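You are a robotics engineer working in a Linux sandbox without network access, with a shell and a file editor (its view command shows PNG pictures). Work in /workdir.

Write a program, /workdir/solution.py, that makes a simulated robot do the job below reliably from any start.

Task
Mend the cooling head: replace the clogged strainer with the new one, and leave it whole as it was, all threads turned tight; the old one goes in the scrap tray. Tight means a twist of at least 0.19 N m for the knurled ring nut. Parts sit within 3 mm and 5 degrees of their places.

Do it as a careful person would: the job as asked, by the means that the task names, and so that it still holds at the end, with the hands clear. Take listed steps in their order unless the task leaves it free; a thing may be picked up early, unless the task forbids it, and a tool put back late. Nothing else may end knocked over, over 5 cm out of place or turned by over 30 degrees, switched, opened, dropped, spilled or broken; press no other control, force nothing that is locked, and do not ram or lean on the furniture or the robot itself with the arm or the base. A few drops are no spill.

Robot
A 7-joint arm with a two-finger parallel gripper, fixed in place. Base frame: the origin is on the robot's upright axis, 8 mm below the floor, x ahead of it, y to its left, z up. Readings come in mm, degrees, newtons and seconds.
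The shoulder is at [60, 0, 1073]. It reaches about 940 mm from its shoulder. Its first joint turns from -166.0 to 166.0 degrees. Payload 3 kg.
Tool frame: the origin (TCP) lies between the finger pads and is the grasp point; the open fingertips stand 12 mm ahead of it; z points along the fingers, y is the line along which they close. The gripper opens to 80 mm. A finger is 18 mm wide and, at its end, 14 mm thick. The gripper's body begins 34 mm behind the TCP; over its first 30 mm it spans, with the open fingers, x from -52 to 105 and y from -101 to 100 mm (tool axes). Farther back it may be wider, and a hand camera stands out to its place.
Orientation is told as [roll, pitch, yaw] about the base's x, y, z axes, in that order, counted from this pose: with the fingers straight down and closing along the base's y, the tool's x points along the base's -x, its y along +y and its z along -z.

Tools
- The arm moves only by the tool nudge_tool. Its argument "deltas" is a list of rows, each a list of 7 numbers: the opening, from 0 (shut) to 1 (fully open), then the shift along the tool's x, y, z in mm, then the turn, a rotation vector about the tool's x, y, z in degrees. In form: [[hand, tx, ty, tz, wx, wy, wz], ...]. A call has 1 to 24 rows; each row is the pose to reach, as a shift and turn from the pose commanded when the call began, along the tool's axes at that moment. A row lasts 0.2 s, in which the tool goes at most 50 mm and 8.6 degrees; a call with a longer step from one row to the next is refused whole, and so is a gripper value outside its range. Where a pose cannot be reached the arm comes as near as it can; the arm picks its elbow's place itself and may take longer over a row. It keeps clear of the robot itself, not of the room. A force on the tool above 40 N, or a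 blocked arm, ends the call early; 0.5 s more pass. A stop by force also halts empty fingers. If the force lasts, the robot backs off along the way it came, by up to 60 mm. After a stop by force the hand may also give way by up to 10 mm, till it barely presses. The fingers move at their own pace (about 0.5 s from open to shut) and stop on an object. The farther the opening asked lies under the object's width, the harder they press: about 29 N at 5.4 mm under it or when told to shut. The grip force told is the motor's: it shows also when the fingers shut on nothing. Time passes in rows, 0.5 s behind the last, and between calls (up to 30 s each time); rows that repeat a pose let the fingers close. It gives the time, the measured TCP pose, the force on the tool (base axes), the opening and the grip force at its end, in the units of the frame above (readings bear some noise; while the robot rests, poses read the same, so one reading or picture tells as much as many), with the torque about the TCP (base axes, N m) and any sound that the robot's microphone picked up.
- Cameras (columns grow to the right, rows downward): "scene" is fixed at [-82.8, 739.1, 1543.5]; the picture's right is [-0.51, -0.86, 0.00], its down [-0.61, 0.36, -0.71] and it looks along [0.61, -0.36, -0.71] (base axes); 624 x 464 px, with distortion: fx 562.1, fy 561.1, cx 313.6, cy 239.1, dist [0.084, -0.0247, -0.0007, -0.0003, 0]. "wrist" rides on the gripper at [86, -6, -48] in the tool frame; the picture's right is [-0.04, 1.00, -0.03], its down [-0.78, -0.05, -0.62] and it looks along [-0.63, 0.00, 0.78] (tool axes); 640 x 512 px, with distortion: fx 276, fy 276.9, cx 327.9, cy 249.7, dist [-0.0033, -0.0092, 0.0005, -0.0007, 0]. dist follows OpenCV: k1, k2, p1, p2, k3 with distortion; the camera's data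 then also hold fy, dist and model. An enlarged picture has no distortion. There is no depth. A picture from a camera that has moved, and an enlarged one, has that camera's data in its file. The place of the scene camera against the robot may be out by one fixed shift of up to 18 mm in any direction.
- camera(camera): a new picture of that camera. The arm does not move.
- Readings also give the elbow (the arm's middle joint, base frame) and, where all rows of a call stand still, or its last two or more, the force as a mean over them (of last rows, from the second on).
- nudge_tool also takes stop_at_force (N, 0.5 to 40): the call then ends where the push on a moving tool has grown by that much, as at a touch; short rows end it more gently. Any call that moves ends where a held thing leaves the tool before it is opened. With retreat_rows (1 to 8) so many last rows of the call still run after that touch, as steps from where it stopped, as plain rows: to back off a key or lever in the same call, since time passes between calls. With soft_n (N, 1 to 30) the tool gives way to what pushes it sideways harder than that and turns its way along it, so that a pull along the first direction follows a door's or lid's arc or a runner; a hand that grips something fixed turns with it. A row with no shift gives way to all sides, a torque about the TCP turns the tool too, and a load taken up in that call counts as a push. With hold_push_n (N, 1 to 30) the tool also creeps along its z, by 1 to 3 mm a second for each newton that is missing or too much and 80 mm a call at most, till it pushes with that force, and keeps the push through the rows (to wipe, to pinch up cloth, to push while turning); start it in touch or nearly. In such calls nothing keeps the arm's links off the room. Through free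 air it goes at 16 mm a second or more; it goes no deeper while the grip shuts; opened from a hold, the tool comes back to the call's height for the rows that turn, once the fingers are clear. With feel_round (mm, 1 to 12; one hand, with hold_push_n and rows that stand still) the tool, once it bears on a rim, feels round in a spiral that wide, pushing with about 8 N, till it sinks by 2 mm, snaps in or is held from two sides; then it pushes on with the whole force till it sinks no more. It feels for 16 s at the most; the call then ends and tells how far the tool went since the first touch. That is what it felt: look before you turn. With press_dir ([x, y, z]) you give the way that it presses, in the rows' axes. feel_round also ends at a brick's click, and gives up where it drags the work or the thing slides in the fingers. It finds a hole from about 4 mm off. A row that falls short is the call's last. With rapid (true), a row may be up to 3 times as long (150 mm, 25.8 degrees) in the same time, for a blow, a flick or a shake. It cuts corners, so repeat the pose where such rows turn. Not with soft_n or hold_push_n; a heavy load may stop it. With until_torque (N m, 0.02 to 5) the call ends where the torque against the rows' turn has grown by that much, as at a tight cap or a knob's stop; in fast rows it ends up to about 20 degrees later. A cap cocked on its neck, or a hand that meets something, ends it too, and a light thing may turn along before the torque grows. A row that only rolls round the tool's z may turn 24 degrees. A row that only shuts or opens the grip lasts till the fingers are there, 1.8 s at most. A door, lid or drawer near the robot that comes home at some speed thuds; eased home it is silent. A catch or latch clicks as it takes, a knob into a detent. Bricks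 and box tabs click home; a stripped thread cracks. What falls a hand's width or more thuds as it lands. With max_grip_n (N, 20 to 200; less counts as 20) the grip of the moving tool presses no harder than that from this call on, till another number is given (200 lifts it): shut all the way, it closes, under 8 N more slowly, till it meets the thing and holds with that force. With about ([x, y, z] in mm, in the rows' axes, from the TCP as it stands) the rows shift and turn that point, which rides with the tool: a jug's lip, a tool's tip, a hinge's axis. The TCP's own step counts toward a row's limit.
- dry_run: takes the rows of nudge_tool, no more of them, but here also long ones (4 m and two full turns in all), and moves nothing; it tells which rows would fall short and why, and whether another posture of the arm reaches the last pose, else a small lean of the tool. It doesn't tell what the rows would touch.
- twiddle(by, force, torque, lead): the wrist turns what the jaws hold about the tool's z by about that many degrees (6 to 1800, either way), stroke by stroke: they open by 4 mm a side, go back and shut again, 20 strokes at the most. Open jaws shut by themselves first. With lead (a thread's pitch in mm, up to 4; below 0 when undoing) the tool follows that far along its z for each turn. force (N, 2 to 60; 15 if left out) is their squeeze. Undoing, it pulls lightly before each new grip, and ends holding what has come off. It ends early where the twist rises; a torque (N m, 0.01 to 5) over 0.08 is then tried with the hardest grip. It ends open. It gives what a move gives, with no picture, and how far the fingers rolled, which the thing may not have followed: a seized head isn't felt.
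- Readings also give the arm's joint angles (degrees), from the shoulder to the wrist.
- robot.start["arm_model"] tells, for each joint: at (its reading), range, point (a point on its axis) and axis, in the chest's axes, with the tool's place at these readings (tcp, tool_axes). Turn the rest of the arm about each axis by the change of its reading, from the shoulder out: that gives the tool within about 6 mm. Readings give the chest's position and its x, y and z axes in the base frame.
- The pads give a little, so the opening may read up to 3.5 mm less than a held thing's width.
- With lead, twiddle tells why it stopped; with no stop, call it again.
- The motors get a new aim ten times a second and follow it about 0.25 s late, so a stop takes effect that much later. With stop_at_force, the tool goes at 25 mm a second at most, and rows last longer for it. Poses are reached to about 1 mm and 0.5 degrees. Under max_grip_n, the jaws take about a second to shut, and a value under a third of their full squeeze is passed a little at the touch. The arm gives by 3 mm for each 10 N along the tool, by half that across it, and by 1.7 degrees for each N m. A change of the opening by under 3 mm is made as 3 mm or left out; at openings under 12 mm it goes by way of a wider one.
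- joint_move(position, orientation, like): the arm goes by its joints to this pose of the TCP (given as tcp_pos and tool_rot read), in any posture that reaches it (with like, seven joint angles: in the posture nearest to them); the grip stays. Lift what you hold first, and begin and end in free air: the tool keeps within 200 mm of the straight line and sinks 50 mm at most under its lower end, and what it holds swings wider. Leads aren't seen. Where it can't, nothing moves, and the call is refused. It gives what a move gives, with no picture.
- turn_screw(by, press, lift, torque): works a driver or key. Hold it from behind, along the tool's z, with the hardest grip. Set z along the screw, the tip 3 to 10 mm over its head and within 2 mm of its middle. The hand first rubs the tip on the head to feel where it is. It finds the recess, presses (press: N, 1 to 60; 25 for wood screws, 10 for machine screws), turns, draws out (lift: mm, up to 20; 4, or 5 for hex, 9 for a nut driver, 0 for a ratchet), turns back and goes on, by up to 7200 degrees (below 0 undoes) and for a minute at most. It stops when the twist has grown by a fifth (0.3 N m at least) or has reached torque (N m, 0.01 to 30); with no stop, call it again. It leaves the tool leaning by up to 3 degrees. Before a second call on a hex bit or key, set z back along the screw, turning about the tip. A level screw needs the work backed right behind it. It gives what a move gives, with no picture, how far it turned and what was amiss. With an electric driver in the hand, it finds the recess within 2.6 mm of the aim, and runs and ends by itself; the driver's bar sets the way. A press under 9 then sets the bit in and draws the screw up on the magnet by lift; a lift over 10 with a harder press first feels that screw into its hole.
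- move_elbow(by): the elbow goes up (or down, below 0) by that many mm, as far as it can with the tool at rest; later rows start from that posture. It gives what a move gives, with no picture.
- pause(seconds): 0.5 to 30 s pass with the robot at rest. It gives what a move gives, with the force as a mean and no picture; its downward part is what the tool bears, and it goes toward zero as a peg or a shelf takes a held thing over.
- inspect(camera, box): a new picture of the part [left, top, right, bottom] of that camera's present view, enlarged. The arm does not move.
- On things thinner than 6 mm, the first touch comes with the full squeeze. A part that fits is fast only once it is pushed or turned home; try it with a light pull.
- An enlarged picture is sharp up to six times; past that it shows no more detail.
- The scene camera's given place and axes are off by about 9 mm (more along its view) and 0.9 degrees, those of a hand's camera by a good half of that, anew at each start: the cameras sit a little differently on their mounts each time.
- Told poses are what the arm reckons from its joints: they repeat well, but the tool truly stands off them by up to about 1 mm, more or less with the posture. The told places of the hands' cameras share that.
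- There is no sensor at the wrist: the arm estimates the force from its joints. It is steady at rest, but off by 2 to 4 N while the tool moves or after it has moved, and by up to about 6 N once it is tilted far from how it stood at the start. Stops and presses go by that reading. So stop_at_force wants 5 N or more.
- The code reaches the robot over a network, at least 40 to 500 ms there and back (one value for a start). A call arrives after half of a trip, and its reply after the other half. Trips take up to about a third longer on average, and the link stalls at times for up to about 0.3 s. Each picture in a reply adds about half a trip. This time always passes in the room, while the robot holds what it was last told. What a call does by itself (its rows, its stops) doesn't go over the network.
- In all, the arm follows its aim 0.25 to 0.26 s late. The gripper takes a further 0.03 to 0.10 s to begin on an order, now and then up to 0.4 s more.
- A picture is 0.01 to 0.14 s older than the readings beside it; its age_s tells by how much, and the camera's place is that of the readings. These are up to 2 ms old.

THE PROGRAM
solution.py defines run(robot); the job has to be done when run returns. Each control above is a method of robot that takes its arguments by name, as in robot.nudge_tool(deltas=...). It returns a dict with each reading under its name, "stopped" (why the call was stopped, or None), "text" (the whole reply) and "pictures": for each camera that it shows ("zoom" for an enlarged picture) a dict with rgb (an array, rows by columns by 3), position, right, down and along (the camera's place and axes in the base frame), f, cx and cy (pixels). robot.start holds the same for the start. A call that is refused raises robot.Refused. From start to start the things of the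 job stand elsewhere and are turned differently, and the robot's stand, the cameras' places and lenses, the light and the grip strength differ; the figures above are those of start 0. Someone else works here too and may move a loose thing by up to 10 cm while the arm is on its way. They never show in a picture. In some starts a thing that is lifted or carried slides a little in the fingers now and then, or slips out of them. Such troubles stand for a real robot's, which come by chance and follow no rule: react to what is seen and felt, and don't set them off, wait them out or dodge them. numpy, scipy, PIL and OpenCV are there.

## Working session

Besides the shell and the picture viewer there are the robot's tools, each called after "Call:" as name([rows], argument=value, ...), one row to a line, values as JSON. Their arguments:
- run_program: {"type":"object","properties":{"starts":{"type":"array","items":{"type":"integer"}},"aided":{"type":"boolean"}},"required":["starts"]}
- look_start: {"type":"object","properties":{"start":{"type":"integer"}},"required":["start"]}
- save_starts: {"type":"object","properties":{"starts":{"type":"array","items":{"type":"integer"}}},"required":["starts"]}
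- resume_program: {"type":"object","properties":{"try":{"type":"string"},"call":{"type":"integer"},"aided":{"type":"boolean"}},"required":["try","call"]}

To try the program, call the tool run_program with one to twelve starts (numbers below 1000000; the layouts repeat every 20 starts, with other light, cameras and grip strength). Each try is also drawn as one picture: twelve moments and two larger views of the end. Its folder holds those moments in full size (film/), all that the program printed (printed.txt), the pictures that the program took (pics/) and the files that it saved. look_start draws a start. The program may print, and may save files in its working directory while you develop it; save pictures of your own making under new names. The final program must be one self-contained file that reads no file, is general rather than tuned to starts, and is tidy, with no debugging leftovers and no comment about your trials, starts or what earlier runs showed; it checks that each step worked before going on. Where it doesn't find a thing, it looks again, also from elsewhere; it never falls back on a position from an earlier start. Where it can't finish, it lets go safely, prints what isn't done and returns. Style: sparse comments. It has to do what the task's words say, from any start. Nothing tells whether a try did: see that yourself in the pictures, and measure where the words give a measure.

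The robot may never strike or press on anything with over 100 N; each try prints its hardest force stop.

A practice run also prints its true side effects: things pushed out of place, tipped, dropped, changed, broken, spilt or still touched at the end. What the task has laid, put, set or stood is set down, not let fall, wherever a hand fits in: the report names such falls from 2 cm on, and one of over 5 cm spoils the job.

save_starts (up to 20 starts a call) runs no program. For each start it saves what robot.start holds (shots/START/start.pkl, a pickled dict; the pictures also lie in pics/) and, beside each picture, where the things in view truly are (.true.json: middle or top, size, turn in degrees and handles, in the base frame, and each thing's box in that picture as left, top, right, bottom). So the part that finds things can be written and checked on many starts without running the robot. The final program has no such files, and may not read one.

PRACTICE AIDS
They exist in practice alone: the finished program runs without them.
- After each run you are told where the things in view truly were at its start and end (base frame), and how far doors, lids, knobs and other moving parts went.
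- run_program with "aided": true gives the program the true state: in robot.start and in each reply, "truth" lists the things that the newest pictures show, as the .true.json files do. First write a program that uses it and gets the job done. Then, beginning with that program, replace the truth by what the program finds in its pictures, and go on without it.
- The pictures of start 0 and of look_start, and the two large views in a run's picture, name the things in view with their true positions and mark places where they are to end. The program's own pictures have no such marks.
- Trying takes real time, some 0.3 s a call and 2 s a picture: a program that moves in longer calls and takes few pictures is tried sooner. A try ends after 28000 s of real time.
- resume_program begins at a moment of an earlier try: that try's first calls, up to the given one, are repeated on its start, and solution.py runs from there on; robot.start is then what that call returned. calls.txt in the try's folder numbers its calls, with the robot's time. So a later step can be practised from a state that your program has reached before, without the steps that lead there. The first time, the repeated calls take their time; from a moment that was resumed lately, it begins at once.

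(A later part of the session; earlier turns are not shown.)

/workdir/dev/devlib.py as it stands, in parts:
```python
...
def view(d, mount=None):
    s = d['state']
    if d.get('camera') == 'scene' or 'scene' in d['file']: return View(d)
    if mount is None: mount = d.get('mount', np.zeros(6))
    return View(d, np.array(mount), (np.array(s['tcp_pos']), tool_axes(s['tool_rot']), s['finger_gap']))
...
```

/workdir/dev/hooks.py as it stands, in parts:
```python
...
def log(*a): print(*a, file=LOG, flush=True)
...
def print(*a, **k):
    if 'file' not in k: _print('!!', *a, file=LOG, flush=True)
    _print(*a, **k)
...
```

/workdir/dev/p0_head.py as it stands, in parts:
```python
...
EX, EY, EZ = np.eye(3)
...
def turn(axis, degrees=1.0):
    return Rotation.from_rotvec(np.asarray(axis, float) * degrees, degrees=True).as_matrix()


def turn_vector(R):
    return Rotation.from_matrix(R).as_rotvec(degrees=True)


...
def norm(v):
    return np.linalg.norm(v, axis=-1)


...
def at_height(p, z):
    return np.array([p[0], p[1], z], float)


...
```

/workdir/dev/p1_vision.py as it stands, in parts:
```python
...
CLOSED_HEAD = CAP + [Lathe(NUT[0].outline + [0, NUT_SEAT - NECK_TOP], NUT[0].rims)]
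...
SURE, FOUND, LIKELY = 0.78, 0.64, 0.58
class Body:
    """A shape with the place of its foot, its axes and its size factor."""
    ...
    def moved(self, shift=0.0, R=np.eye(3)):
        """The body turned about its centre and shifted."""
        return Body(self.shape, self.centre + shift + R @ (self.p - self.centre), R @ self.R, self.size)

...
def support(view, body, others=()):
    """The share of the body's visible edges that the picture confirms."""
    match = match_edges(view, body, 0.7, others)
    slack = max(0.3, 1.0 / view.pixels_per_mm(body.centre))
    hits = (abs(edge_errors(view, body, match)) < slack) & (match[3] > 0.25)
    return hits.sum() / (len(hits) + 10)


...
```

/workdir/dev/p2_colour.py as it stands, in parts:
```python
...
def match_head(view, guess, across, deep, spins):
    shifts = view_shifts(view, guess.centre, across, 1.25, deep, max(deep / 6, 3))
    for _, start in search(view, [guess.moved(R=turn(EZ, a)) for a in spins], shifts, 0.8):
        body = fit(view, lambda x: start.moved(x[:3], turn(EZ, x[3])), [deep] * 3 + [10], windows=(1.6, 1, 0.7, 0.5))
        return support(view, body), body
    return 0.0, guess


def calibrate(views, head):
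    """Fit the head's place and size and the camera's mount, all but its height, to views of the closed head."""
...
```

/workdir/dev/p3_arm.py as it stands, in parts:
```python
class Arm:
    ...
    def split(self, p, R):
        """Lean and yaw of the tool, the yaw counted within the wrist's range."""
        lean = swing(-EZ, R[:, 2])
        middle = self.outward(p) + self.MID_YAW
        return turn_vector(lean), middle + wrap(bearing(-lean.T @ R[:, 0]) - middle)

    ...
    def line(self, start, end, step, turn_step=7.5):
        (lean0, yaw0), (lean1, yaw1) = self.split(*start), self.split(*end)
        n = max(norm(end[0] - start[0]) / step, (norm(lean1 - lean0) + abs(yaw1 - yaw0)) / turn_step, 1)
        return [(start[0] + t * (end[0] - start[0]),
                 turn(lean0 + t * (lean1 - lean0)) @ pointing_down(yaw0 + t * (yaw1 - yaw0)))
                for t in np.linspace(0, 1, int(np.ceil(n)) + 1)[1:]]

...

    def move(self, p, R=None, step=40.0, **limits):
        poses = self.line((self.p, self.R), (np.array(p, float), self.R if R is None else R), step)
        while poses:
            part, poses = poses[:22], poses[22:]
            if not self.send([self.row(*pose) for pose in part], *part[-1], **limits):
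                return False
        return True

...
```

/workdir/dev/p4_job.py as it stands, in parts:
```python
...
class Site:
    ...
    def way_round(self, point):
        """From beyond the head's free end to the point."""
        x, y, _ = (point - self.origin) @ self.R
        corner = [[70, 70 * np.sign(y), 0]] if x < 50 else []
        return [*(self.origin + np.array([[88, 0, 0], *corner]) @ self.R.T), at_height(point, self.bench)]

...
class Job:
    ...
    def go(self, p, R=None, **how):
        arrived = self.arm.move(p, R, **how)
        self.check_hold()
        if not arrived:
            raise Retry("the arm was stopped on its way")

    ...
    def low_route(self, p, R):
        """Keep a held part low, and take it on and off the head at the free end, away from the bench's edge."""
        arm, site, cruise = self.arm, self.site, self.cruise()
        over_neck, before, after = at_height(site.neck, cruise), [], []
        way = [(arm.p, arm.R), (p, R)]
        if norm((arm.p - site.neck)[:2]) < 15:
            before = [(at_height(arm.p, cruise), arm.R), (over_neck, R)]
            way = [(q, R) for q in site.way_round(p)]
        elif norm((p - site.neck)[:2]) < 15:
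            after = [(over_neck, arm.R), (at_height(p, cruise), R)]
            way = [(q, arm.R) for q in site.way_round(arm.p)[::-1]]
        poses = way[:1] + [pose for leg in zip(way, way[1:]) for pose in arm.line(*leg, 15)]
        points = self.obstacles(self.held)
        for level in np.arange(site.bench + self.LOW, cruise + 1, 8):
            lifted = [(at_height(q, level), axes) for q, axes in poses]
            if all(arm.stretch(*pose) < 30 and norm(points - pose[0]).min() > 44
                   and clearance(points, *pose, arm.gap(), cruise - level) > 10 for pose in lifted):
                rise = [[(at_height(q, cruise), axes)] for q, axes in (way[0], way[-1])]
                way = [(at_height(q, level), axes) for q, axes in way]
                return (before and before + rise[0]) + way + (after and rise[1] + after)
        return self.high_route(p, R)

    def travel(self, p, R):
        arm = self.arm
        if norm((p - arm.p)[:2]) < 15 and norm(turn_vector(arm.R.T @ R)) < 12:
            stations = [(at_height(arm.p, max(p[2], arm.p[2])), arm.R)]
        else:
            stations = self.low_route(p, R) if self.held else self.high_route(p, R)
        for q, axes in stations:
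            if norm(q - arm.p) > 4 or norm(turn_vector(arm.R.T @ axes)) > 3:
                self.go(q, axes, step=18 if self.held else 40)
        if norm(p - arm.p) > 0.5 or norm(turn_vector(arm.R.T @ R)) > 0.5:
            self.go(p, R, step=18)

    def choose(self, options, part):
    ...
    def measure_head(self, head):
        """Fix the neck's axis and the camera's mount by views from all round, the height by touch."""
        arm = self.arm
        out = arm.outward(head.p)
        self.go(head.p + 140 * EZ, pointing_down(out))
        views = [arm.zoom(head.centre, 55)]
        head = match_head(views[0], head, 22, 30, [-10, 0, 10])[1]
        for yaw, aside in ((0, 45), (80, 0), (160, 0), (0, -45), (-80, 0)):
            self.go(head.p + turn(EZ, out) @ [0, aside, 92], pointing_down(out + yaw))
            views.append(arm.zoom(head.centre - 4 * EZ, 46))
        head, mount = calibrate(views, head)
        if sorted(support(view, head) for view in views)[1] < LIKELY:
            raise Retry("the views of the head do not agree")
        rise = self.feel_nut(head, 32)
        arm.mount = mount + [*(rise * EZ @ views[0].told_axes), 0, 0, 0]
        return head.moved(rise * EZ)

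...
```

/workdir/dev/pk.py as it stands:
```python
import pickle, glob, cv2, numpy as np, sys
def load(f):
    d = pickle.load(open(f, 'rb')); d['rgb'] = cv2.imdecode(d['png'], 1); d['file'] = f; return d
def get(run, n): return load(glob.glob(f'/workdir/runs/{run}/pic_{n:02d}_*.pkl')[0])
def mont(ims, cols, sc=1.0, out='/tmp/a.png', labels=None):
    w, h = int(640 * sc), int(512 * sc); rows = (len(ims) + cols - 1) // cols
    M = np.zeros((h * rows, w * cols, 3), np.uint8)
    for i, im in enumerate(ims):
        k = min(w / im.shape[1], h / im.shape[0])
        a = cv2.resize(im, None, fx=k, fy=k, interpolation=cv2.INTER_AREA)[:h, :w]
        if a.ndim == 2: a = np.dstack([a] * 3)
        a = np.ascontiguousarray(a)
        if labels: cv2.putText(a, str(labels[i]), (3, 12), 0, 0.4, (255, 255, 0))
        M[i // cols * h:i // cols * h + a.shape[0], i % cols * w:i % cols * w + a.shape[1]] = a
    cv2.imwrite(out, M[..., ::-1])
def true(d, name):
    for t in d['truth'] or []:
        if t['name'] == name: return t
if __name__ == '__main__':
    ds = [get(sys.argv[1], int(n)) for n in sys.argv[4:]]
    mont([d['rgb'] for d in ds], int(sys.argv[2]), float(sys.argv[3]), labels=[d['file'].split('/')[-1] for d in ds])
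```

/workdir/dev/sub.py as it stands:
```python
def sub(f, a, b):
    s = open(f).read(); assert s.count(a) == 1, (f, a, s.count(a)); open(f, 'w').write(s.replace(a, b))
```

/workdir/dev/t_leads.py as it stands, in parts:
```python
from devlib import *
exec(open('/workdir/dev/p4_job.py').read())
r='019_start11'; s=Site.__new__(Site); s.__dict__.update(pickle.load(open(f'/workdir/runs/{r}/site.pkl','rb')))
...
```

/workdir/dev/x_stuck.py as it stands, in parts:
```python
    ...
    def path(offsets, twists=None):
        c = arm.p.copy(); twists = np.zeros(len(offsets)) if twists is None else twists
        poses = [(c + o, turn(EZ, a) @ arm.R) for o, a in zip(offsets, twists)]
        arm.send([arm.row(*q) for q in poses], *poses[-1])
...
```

```bash
cd /workdir && for s in 40 44 45 46 48 50 52 53 57 58; do grep -h "INJECT cap" runs/032_start$s/log.txt | sed "s/^/$s /"; done; for s in 45 58; do W=210 dev/lg 032_start$s | grep -v ' dry ' | grep -B2 -A8 'INJECT cap' | grep -v '^>' ; done; W=200 dev/lg 032_start50 | sed -n '1,/do not agree/p' | grep -E '^>|pic'; W=200 dev/lg 032_start50 'calibrate|measure_head <'
```

```text
44 !! INJECT cap row 0 from [360.55 396.32 774.78] to [360.55 396.32 803.6 ]
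45 !! INJECT cap row 3 from [252.   699.97 869.22] to [252.16 700.06 811.71]
46 !! INJECT cap row 2 from [592.44 483.04 798.83] to [534.2  440.13 798.71]
48 !! INJECT cap row 2 from [624.06 295.15 802.42] to [569.21 304.2  802.39]
50 !! INJECT cap row 0 from [458.27 467.3  806.96] to [458.22 467.3  774.68]
52 !! INJECT cap row 1 from [ 603.8  -302.31  801.55] to [ 537.16 -274.11  801.4 ]
58 !! INJECT cap row 3 from [575.46 458.16 850.31] to [635.19 393.44 850.28]
 #120 take_cap_off/park/travel/_send_drop t 195.7 p [163.9 700 869.3] rot [0 0 89.9] F [-2 2.9 -2] gap 31.1 36.1 
 #121 take_cap_off/park/travel/_send_drop t 197.3 p [251.5 699.7 869.5] rot [0 -0.1 89.9] F [0.2 1.2 -2.5] gap 31.1 35.4 
!! INJECT cap row 3 from [252. 699.97 869.22] to [252.16 700.06 811.71]
 #122 take_cap_off/park/travel/_send_drop t 199.2 p [252.5 699.9 812] rot [0 0.1 90.4] F [-1.1 1.9 -1] gap 45.1 0.0 
 #123 take_cap_off/park/travel/_send_drop t 200.7 p [252.5 700 811.7] rot [0 0.1 90.4] F [-1 1.6 -1.5] gap 0.0 27.7 
 #124 take_cap_off/park/travel/check_hold/jaws/_send_drop t 202.1 p [252.5 700 811.7] rot [0 0.1 90.4] F [-1 1.6 -1.5] gap 0.0 27.2 [heard: thud]
 #125 take_cap_off/park/travel/check_hold/jaws/_send_drop t 204.0 p [252.5 700 811.7] rot [0 0.1 90.4] F [-1 1.7 -1.5] gap 50.0 0.1 
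!! Trying again: the cap slipped out of the fingers.
 #126 take_cap_off/_send_drop t 207.0 p [252.3 700.3 868.6] rot [0 0.1 90.4] F [1.3 -0.3 -2.1] gap 50.0 0.1 
 #128 take_cap_off/locate/seek/overviews/travel/_send_drop t 208.4 p [164.8 699.5 869.8] rot [-0.2 0 90.3] F [0 2.3 -1.1] gap 50.0 0.0 
 #129 take_cap_off/locate/seek/overviews/travel/_send_drop t 210.3 p [165.1 699.1 1069.5] rot [0.1 -0.3 81.2] F [0.8 0.5 -0.8] gap 50.0 0.1 
 #123 take_cap_off/park/travel/_send_drop t 188.0 p [575.4 458.1 850.4] rot [0 0.1 43.2] F [-1.3 -0.2 -0.9] gap 30.6 24.9 
!! INJECT cap row 3 from [575.46 458.16 850.31] to [635.19 393.44 850.28]
 #124 take_cap_off/park/travel/_send_drop t 189.8 p [635 393.2 850.1] rot [0 0.1 42.8] F [-0.6 1.3 -0.3] gap 44.6 0.1 [heard: thud]
 #125 take_cap_off/park/travel/_send_drop t 191.2 p [634.8 393.4 850.1] rot [0 0.1 42.8] F [-0.6 1.4 -0.3] gap 0.0 19.6 [heard: thud thud]
 #126 take_cap_off/park/travel/check_hold/jaws/_send_drop t 192.7 p [634.8 393.4 850.1] rot [0 0.1 42.8] F [-0.6 1.3 -0.4] gap 0.0 20.3 
 #127 take_cap_off/park/travel/check_hold/jaws/_send_drop t 194.3 p [634.8 393.4 850.1] rot [0 0.1 42.8] F [-0.6 1.3 -0.3] gap 50.8 0.0 
!! Trying again: the cap slipped out of the fingers.
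 #128 take_cap_off/_send_drop t 195.1 p [634.8 393.4 850.1] rot [0 0.1 42.8] F [-0.6 1.3 -0.4] gap 50.8 0.0 
 #130 take_cap_off/locate/seek/overviews/travel/_send_drop t 196.5 p [575.6 457.7 850.8] rot [-0.1 0.1 42.8] F [-1.5 0 0.8] gap 50.8 0.0 
 #131 take_cap_off/locate/seek/overviews/travel/_send_drop t 198.3 p [575.5 458 1052.8] rot [-0.2 0.1 41.7] F [-2.1 0.6 -0.6] gap 50.8 0.0 
 #1 pic 1 find_head/spot_head/look [(new s [647 205 741] -113 0) (water [667 327 825] -54 0) (knurl [667 327 804] -54 0)]
 #2 pic 2 find_head/spot_head/zoom [(new s [647 205 741] -113 0) (water [667 327 825] -54 0) (knurl [667 327 804] -54 0)]
> spot_head <[654.25 297.39 868.47] bot 840.7 tilt 0.0 yaw 125.2> (1.2s)
 #4 pic 3 find_head/spot_head/look [(new s [647 205 741] -113 0) (water [667 327 825] -54 0) (knurl [667 327 804] -54 0)]
 #5 pic 4 find_head/spot_head/zoom [(new s [647 205 741] -113 0) (water [667 327 825] -54 0) (knurl [667 327 804] -54 0)]
> spot_head <[661.26 318.62 839.5 ] bot 811.8 tilt 0.0 yaw 125.9> (1.0s)
 #7 pic 5 measure_head/zoom [(new s [647 205 741] -113 0) (water [667 327 825] -54 0) (knurl [667 327 804] -54 0)]
 #9 pic 6 measure_head/zoom [(new s [647 205 741] -113 0) (water [667 327 825] -54 0) (knurl [667 327 804] -54 0)]
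 #11 pic 7 measure_head/zoom [(new s [647 205 741] -113 0) (water [667 327 825] -54 0) (knurl [667 327 804] -54 0)]
 #13 pic 8 measure_head/zoom [(new s [647 205 741] -113 0) (water [667 327 825] -54 0) (knurl [667 327 804] -54 0)]
 #15 pic 9 measure_head/zoom [(new s [647 205 741] -113 0) (water [667 327 825] -54 0) (knurl [667 327 804] -54 0)]
 #17 pic 10 measure_head/zoom [(new s [647 205 741] -113 0) (water [667 327 825] -54 0) (knurl [667 327 804] -54 0)]
> calibrate <[667.51 327.22 829.07] bot 800.2 tilt 0.0 yaw 125.9> [ 2.62 -0.86 -0.67 -0.51 0.12 -0.51] (2.7s)
> calibrate <[667.51 327.22 829.07] bot 800.2 tilt 0.0 yaw 125.9> [ 2.62 -0.86 -0.67 -0.51 0.12 -0.51] (2.7s)
> calibrate <[667.48 327.22 829.63] bot 800.8 tilt 0.0 yaw 126.1> [ 1.48 -1.36 -1.08 -0.73 0.54 -0.04] (2.9s)
> measure_head <[667.48 327.22 825.19] bot 796.3 tilt 0.0 yaw 126.1> (4.2s)
```

```bash
cd /workdir/dev && cat devlib.py | head -40; cat t_cal.py | head -30
```

```text
import sys; sys.path.insert(0, '/workdir/dev')
from pk import *
for _f in ('p0_head', 'p1_vision', 'p2_colour', 'p3_arm'): exec(open(f'/workdir/dev/{_f}.py').read())
np.set_printoptions(precision=2, suppress=True, linewidth=200, legacy='1.25')
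def view(d, mount=None):
    s = d['state']
    if d.get('camera') == 'scene' or 'scene' in d['file']: return View(d)
    if mount is None: mount = d.get('mount', np.zeros(6))
    return View(d, np.array(mount), (np.array(s['tcp_pos']), tool_axes(s['tool_rot']), s['finger_gap']))
def draw(v, bodies, others=()):
    im = v.rgb.copy()
    for b in bodies:
        pts, _ = b.edges(v, [o for o in bodies if o is not b] + list(others), step=1.0)
        for u in v.project(pts): cv2.circle(im, tuple(int(round(c * 16)) for c in u), 16, (0, 255, 0), -1, cv2.LINE_AA, 4)
    return im
from devlib import *
import re
for r in sorted(glob.glob('/workdir/runs/013*'))[:6]:
    L=open(r+'/log.txt').read()
    ds=[d for d in (load(f) for f in sorted(glob.glob(r+'/pic_[01]?_inspect.pkl'))) if 'measure_head/zoom' in d['who']]
    m=re.search(r'> calibrate <\[(.*?)\] bot (\S+) tilt \S+ yaw (\S+) s (\S+)> (\[.*?\])',L)
    h=Body(CLOSED_HEAD,[0,0,0],turn(EZ,float(m[3])),1.03); h=h.moved(np.array(m[1].split(),float)-h.centre)
    vs=[view(d,np.zeros(6)) for d in ds]
    b,mt=calibrate(vs,h); print(r[-8:],b.centre-h.centre,round(b.size-float(m[4]),4),np.array([support(v,b) for v in vs]))
```

```bash
cd /workdir/dev && python3 pk.py 032_start50 4 0.5 3 4 5 6 7 8 9 10
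```

```text
(no output)
```

View /tmp/a.png

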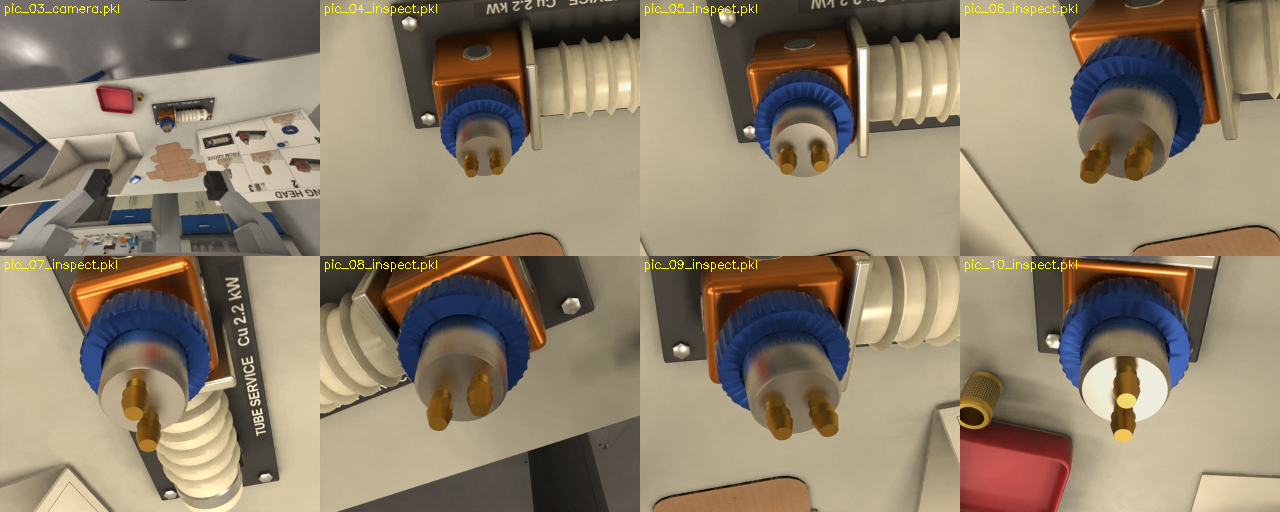

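```bash
cd /workdir/dev && cat > t_cal2.py <<'E'
from devlib import *
import re, multiprocessing as mp
cv2.setNumThreads(1)
def one(r):
    L=open(r+'/log.txt').read()
    ds=[d for d in (load(f) for f in sorted(glob.glob(r+'/pic_[01]?_inspect.pkl'))) if 'measure_head/zoom' in d['who']][:6]
    m=re.findall(r'> spot_head <\[(.*?)\] bot (\S+) tilt \S+ yaw (\S+) s (\S+)>',L.split('> calibrate')[0])[-1]
    h=Body(CLOSED_HEAD,[0,0,0],turn(EZ,float(m[2])),1.03); h=h.moved(np.array(m[0].split(),float)-h.centre)
    vs=[view(d,np.zeros(6)) for d in ds]
    s0,h=match_head(vs[0],h,22,30,[-10,0,10])
    al=[match_head(v,h,22,24,[0]) for v in vs]
    b,mt=calibrate(vs,h)
    return f"{r[-12:]} alone {np.array([a[0] for a in al])} final {np.array([support(v,b) for v in vs])} {b.size:.3f}"
if __name__=='__main__':
    with mp.Pool(8) as p:
        for o in p.map(one,sorted(sum([glob.glob(f'/workdir/runs/{a}*') for a in sys.argv[1:]],[]))): print(o)
E
OMP_NUM_THREADS=1 python3 t_cal2.py 032 031 030
```

```text
030_start110 alone [0.78 0.87 0.84 0.85 0.79 0.85] final [0.8  0.85 0.74 0.86 0.77 0.84] 1.070
030_start111 alone [0.81 0.85 0.84 0.89 0.85 0.89] final [0.8  0.87 0.78 0.73 0.84 0.91] 1.013
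030_start112 alone [0.76 0.86 0.84 0.82 0.79 0.86] final [0.81 0.85 0.85 0.84 0.8  0.87] 1.074
030_start113 alone [0.84 0.84 0.86 0.85 0.81 0.86] final [0.81 0.85 0.84 0.83 0.83 0.83] 1.068
030_start114 alone [0.81 0.86 0.85 0.85 0.82 0.85] final [0.79 0.86 0.84 0.78 0.81 0.85] 1.074
030_start115 alone [0.83 0.83 0.87 0.85 0.83 0.89] final [0.8  0.84 0.84 0.85 0.82 0.81] 1.053
030_start116 alone [0.86 0.86 0.82 0.84 0.82 0.85] final [0.35 0.86 0.71 0.89 0.85 0.9 ] 0.996
030_start117 alone [0.75 0.78 0.78 0.83 0.75 0.8 ] final [0.81 0.86 0.84 0.86 0.81 0.74] 1.074
030_start118 alone [0.85 0.86 0.85 0.82 0.83 0.86] final [0.81 0.83 0.75 0.81 0.81 0.44] 1.020
030_start119 alone [0.82 0.86 0.87 0.86 0.85 0.87] final [0.63 0.86 0.9  0.88 0.86 0.86] 1.000
031_start120 alone [0.83 0.87 0.86 0.85 0.83 0.89] final [0.83 0.89 0.86 0.86 0.82 0.9 ] 0.996
031_start121 alone [0.82 0.84 0.85 0.84 0.84 0.86] final [0.81 0.85 0.85 0.84 0.83 0.86] 1.045
031_start122 alone [0.8  0.84 0.86 0.87 0.81 0.88] final [0.67 0.8  0.8  0.82 0.77 0.85] 1.020
031_start123 alone [0.81 0.87 0.84 0.85 0.86 0.88] final [0.83 0.86 0.82 0.86 0.82 0.89] 1.018
031_start124 alone [0.78 0.83 0.85 0.88 0.81 0.88] final [0.82 0.85 0.84 0.82 0.82 0.88] 1.042
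031_start125 alone [0.81 0.85 0.81 0.81 0.82 0.86] final [0.8  0.53 0.8  0.84 0.82 0.82] 1.044
031_start126 alone [0.83 0.8  0.85 0.84 0.83 0.86] final [0.84 0.87 0.82 0.32 0.8  0.83] 1.011
031_start127 alone [0.84 0.87 0.84 0.8  0.8  0.86] final [0.81 0.87 0.87 0.46 0.82 0.84] 1.050
031_start128 alone [0.81 0.83 0.81 0.8  0.79 0.84] final [0.82 0.86 0.86 0.82 0.59 0.86] 0.997
031_start129 alone [0.83 0.87 0.85 0.84 0.84 0.86] final [0.85 0.87 0.85 0.87 0.82 0.87] 1.045
031_start130 alone [0.79 0.78 0.81 0.83 0.76 0.85] final [0.8  0.86 0.86 0.85 0.83 0.8 ] 1.071
031_start131 alone [0.83 0.85 0.85 0.85 0.83 0.86] final [0.85 0.84 0.87 0.85 0.85 0.86] 1.013
/032_start40 alone [0.85 0.9  0.86 0.86 0.82 0.91] final [0.83 0.88 0.86 0.86 0.83 0.91] 0.992
/032_start44 alone [0.81 0.83 0.84 0.86 0.84 0.86] final [0.69 0.69 0.81 0.86 0.83 0.38] 1.050
/032_start45 alone [0.82 0.84 0.85 0.82 0.79 0.88] final [0.81 0.86 0.82 0.86 0.8  0.9 ] 1.040
/032_start46 alone [0.86 0.84 0.84 0.85 0.83 0.85] final [0.8  0.74 0.49 0.85 0.85 0.85] 1.016
/032_start48 alone [0.76 0.82 0.85 0.86 0.86 0.86] final [0.8  0.84 0.86 0.86 0.85 0.86] 0.995
/032_start50 alone [0.8  0.85 0.85 0.83 0.81 0.84] final [0.79 0.72 0.46 0.85 0.76 0.47] 1.072
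/032_start52 alone [0.81 0.84 0.86 0.82 0.83 0.86] final [0.81 0.82 0.84 0.83 0.78 0.85] 1.069
/032_start53 alone [0.78 0.86 0.87 0.84 0.81 0.9 ] final [0.8  0.88 0.84 0.83 0.79 0.87] 1.067
/032_start57 alone [0.78 0.85 0.86 0.85 0.84 0.89] final [0.8  0.84 0.87 0.86 0.83 0.88] 1.073
/032_start58 alone [0.83 0.85 0.84 0.85 0.83 0.87] final [0.82 0.85 0.87 0.82 0.85 0.86] 1.022
```

```bash
cd /workdir/dev && cp p4_job.py p4_job_v2.py && cp p3_arm.py p3_arm_v2.py && python3 - <<'E'
from sub import sub
sub('p4_job.py','''        if sorted(support(view, head) for view in views)[1] < LIKELY:
''','''        if np.median([support(view, head) for view in views]) < FOUND:
''')
sub('p3_arm.py','''    def move(self, p, R=None, step=40.0, **limits):
        poses = self.line((self.p, self.R), (np.array(p, float), self.R if R is None else R), step)
''','''    def path(self, stations, step):
        return [pose for leg in zip(stations, stations[1:]) for pose in self.line(*leg, step)]

    def move(self, p, R=None, step=40.0, via=(), **limits):
        poses = self.path([(self.p, self.R), *via, (np.array(p, float), self.R if R is None else R)], step)
''')
sub('p4_job.py','''        poses = way[:1] + [pose for leg in zip(way, way[1:]) for pose in arm.line(*leg, 15)]
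''','''        poses = way[:1] + arm.path(way, 15)
''')
sub('p4_job.py','''                rise = [[(at_height(q, cruise), axes)] for q, axes in (way[0], way[-1])]
''','''                rise = [[(at_height(0.7 * q + 0.3 * site.neck, cruise), axes)] for q, axes in (way[0], way[-1])]
''')
sub('p4_job.py','''        for q, axes in stations:
            if norm(q - arm.p) > 4 or norm(turn_vector(arm.R.T @ axes)) > 3:
                self.go(q, axes, step=18 if self.held else 40)
        if norm(p - arm.p) > 0.5 or norm(turn_vector(arm.R.T @ R)) > 0.5:
            self.go(p, R, step=18)
''','''        self.go(p, R, step=18 if self.held else 30, via=stations)
''')
E
sed -n '/def high_route/,/def choose/p' p4_job.py; ./build hooks.py
```

```text
    def high_route(self, p, R):
        """Up and across; wide turns and climbs are made over the neck, where there is room."""
        arm, cruise = self.arm, self.cruise()
        start, end = max(arm.p[2], cruise), max(p[2], cruise)
        stations = [(at_height(arm.p, start), arm.R), (at_height(p, end), R)]
        if abs(arm.split(p, R)[1] - arm.split(arm.p, arm.R)[1]) > 50 or abs(end - start) > 90:
            stations[1:1] = [(at_height(self.site.neck, start), arm.R), (at_height(self.site.neck, end), R)]
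        return stations

    def low_route(self, p, R):
        """Keep a held part low, and take it on and off the head at the free end, away from the bench's edge."""
        arm, site, cruise = self.arm, self.site, self.cruise()
        over_neck, before, after = at_height(site.neck, cruise), [], []
        way = [(arm.p, arm.R), (p, R)]
        if norm((arm.p - site.neck)[:2]) < 15:
            before = [(at_height(arm.p, cruise), arm.R), (over_neck, R)]
            way = [(q, R) for q in site.way_round(p)]
        elif norm((p - site.neck)[:2]) < 15:
            after = [(over_neck, arm.R), (at_height(p, cruise), R)]
            way = [(q, arm.R) for q in site.way_round(arm.p)[::-1]]
        poses = way[:1] + arm.path(way, 15)
        points = self.obstacles(self.held)
        for level in np.arange(site.bench + self.LOW, cruise + 1, 8):
            lifted = [(at_height(q, level), axes) for q, axes in poses]
            if all(arm.stretch(*pose) < 30 and norm(points - pose[0]).min() > 44
                   and clearance(points, *pose, arm.gap(), cruise - level) > 10 for pose in lifted):
                rise = [[(at_height(0.7 * q + 0.3 * site.neck, cruise), axes)] for q, axes in (way[0], way[-1])]
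                way = [(at_height(q, level), axes) for q, axes in way]
                return (before and before + rise[0]) + way + (after and rise[1] + after)
        return self.high_route(p, R)

    def travel(self, p, R):
        arm = self.arm
        if norm((p - arm.p)[:2]) < 15 and norm(turn_vector(arm.R.T @ R)) < 12:
            stations = [(at_height(arm.p, max(p[2], arm.p[2])), arm.R)]
        else:
            stations = self.low_route(p, R) if self.held else self.high_route(p, R)
        self.go(p, R, step=18 if self.held else 30, via=stations)

    def choose(self, options, part):
```

```bash
cd /workdir/dev && python3 - <<'E'
from sub import sub
sub('p4_job.py','''step=18 if self.held else 30, via=stations)''','''step=18, via=stations)''')
sub('p4_job.py','''        over_neck, before, after = at_height(site.neck, cruise), [], []
        way = [(arm.p, arm.R), (p, R)]
        if norm((arm.p - site.neck)[:2]) < 15:
            before = [(at_height(arm.p, cruise), arm.R), (over_neck, R)]
            way = [(q, R) for q in site.way_round(p)]
        elif norm((p - site.neck)[:2]) < 15:
            after = [(over_neck, arm.R), (at_height(p, cruise), R)]
''','''        over_neck = at_height(site.neck, cruise)
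        past_neck = over_neck + 60 * site.R[:, 0]
        before, way, after = [], [(arm.p, arm.R), (p, R)], []
        if norm((arm.p - site.neck)[:2]) < 15:
            before = [(at_height(arm.p, cruise), arm.R), (over_neck, R), (past_neck, R)]
            way = [(q, R) for q in site.way_round(p)]
        elif norm((p - site.neck)[:2]) < 15:
            after = [(past_neck, arm.R), (over_neck, arm.R), (at_height(p, cruise), R)]
''')
sub('p4_job.py','''                rise = [[(at_height(0.7 * q + 0.3 * site.neck, cruise), axes)] for q, axes in (way[0], way[-1])]
                way = [(at_height(q, level), axes) for q, axes in way]
                return (before and before + rise[0]) + way + (after and rise[1] + after)
''','''                return before + [(at_height(q, level), axes) for q, axes in way] + after
''')
E
./build hooks.py
```

```text
(no output)
```

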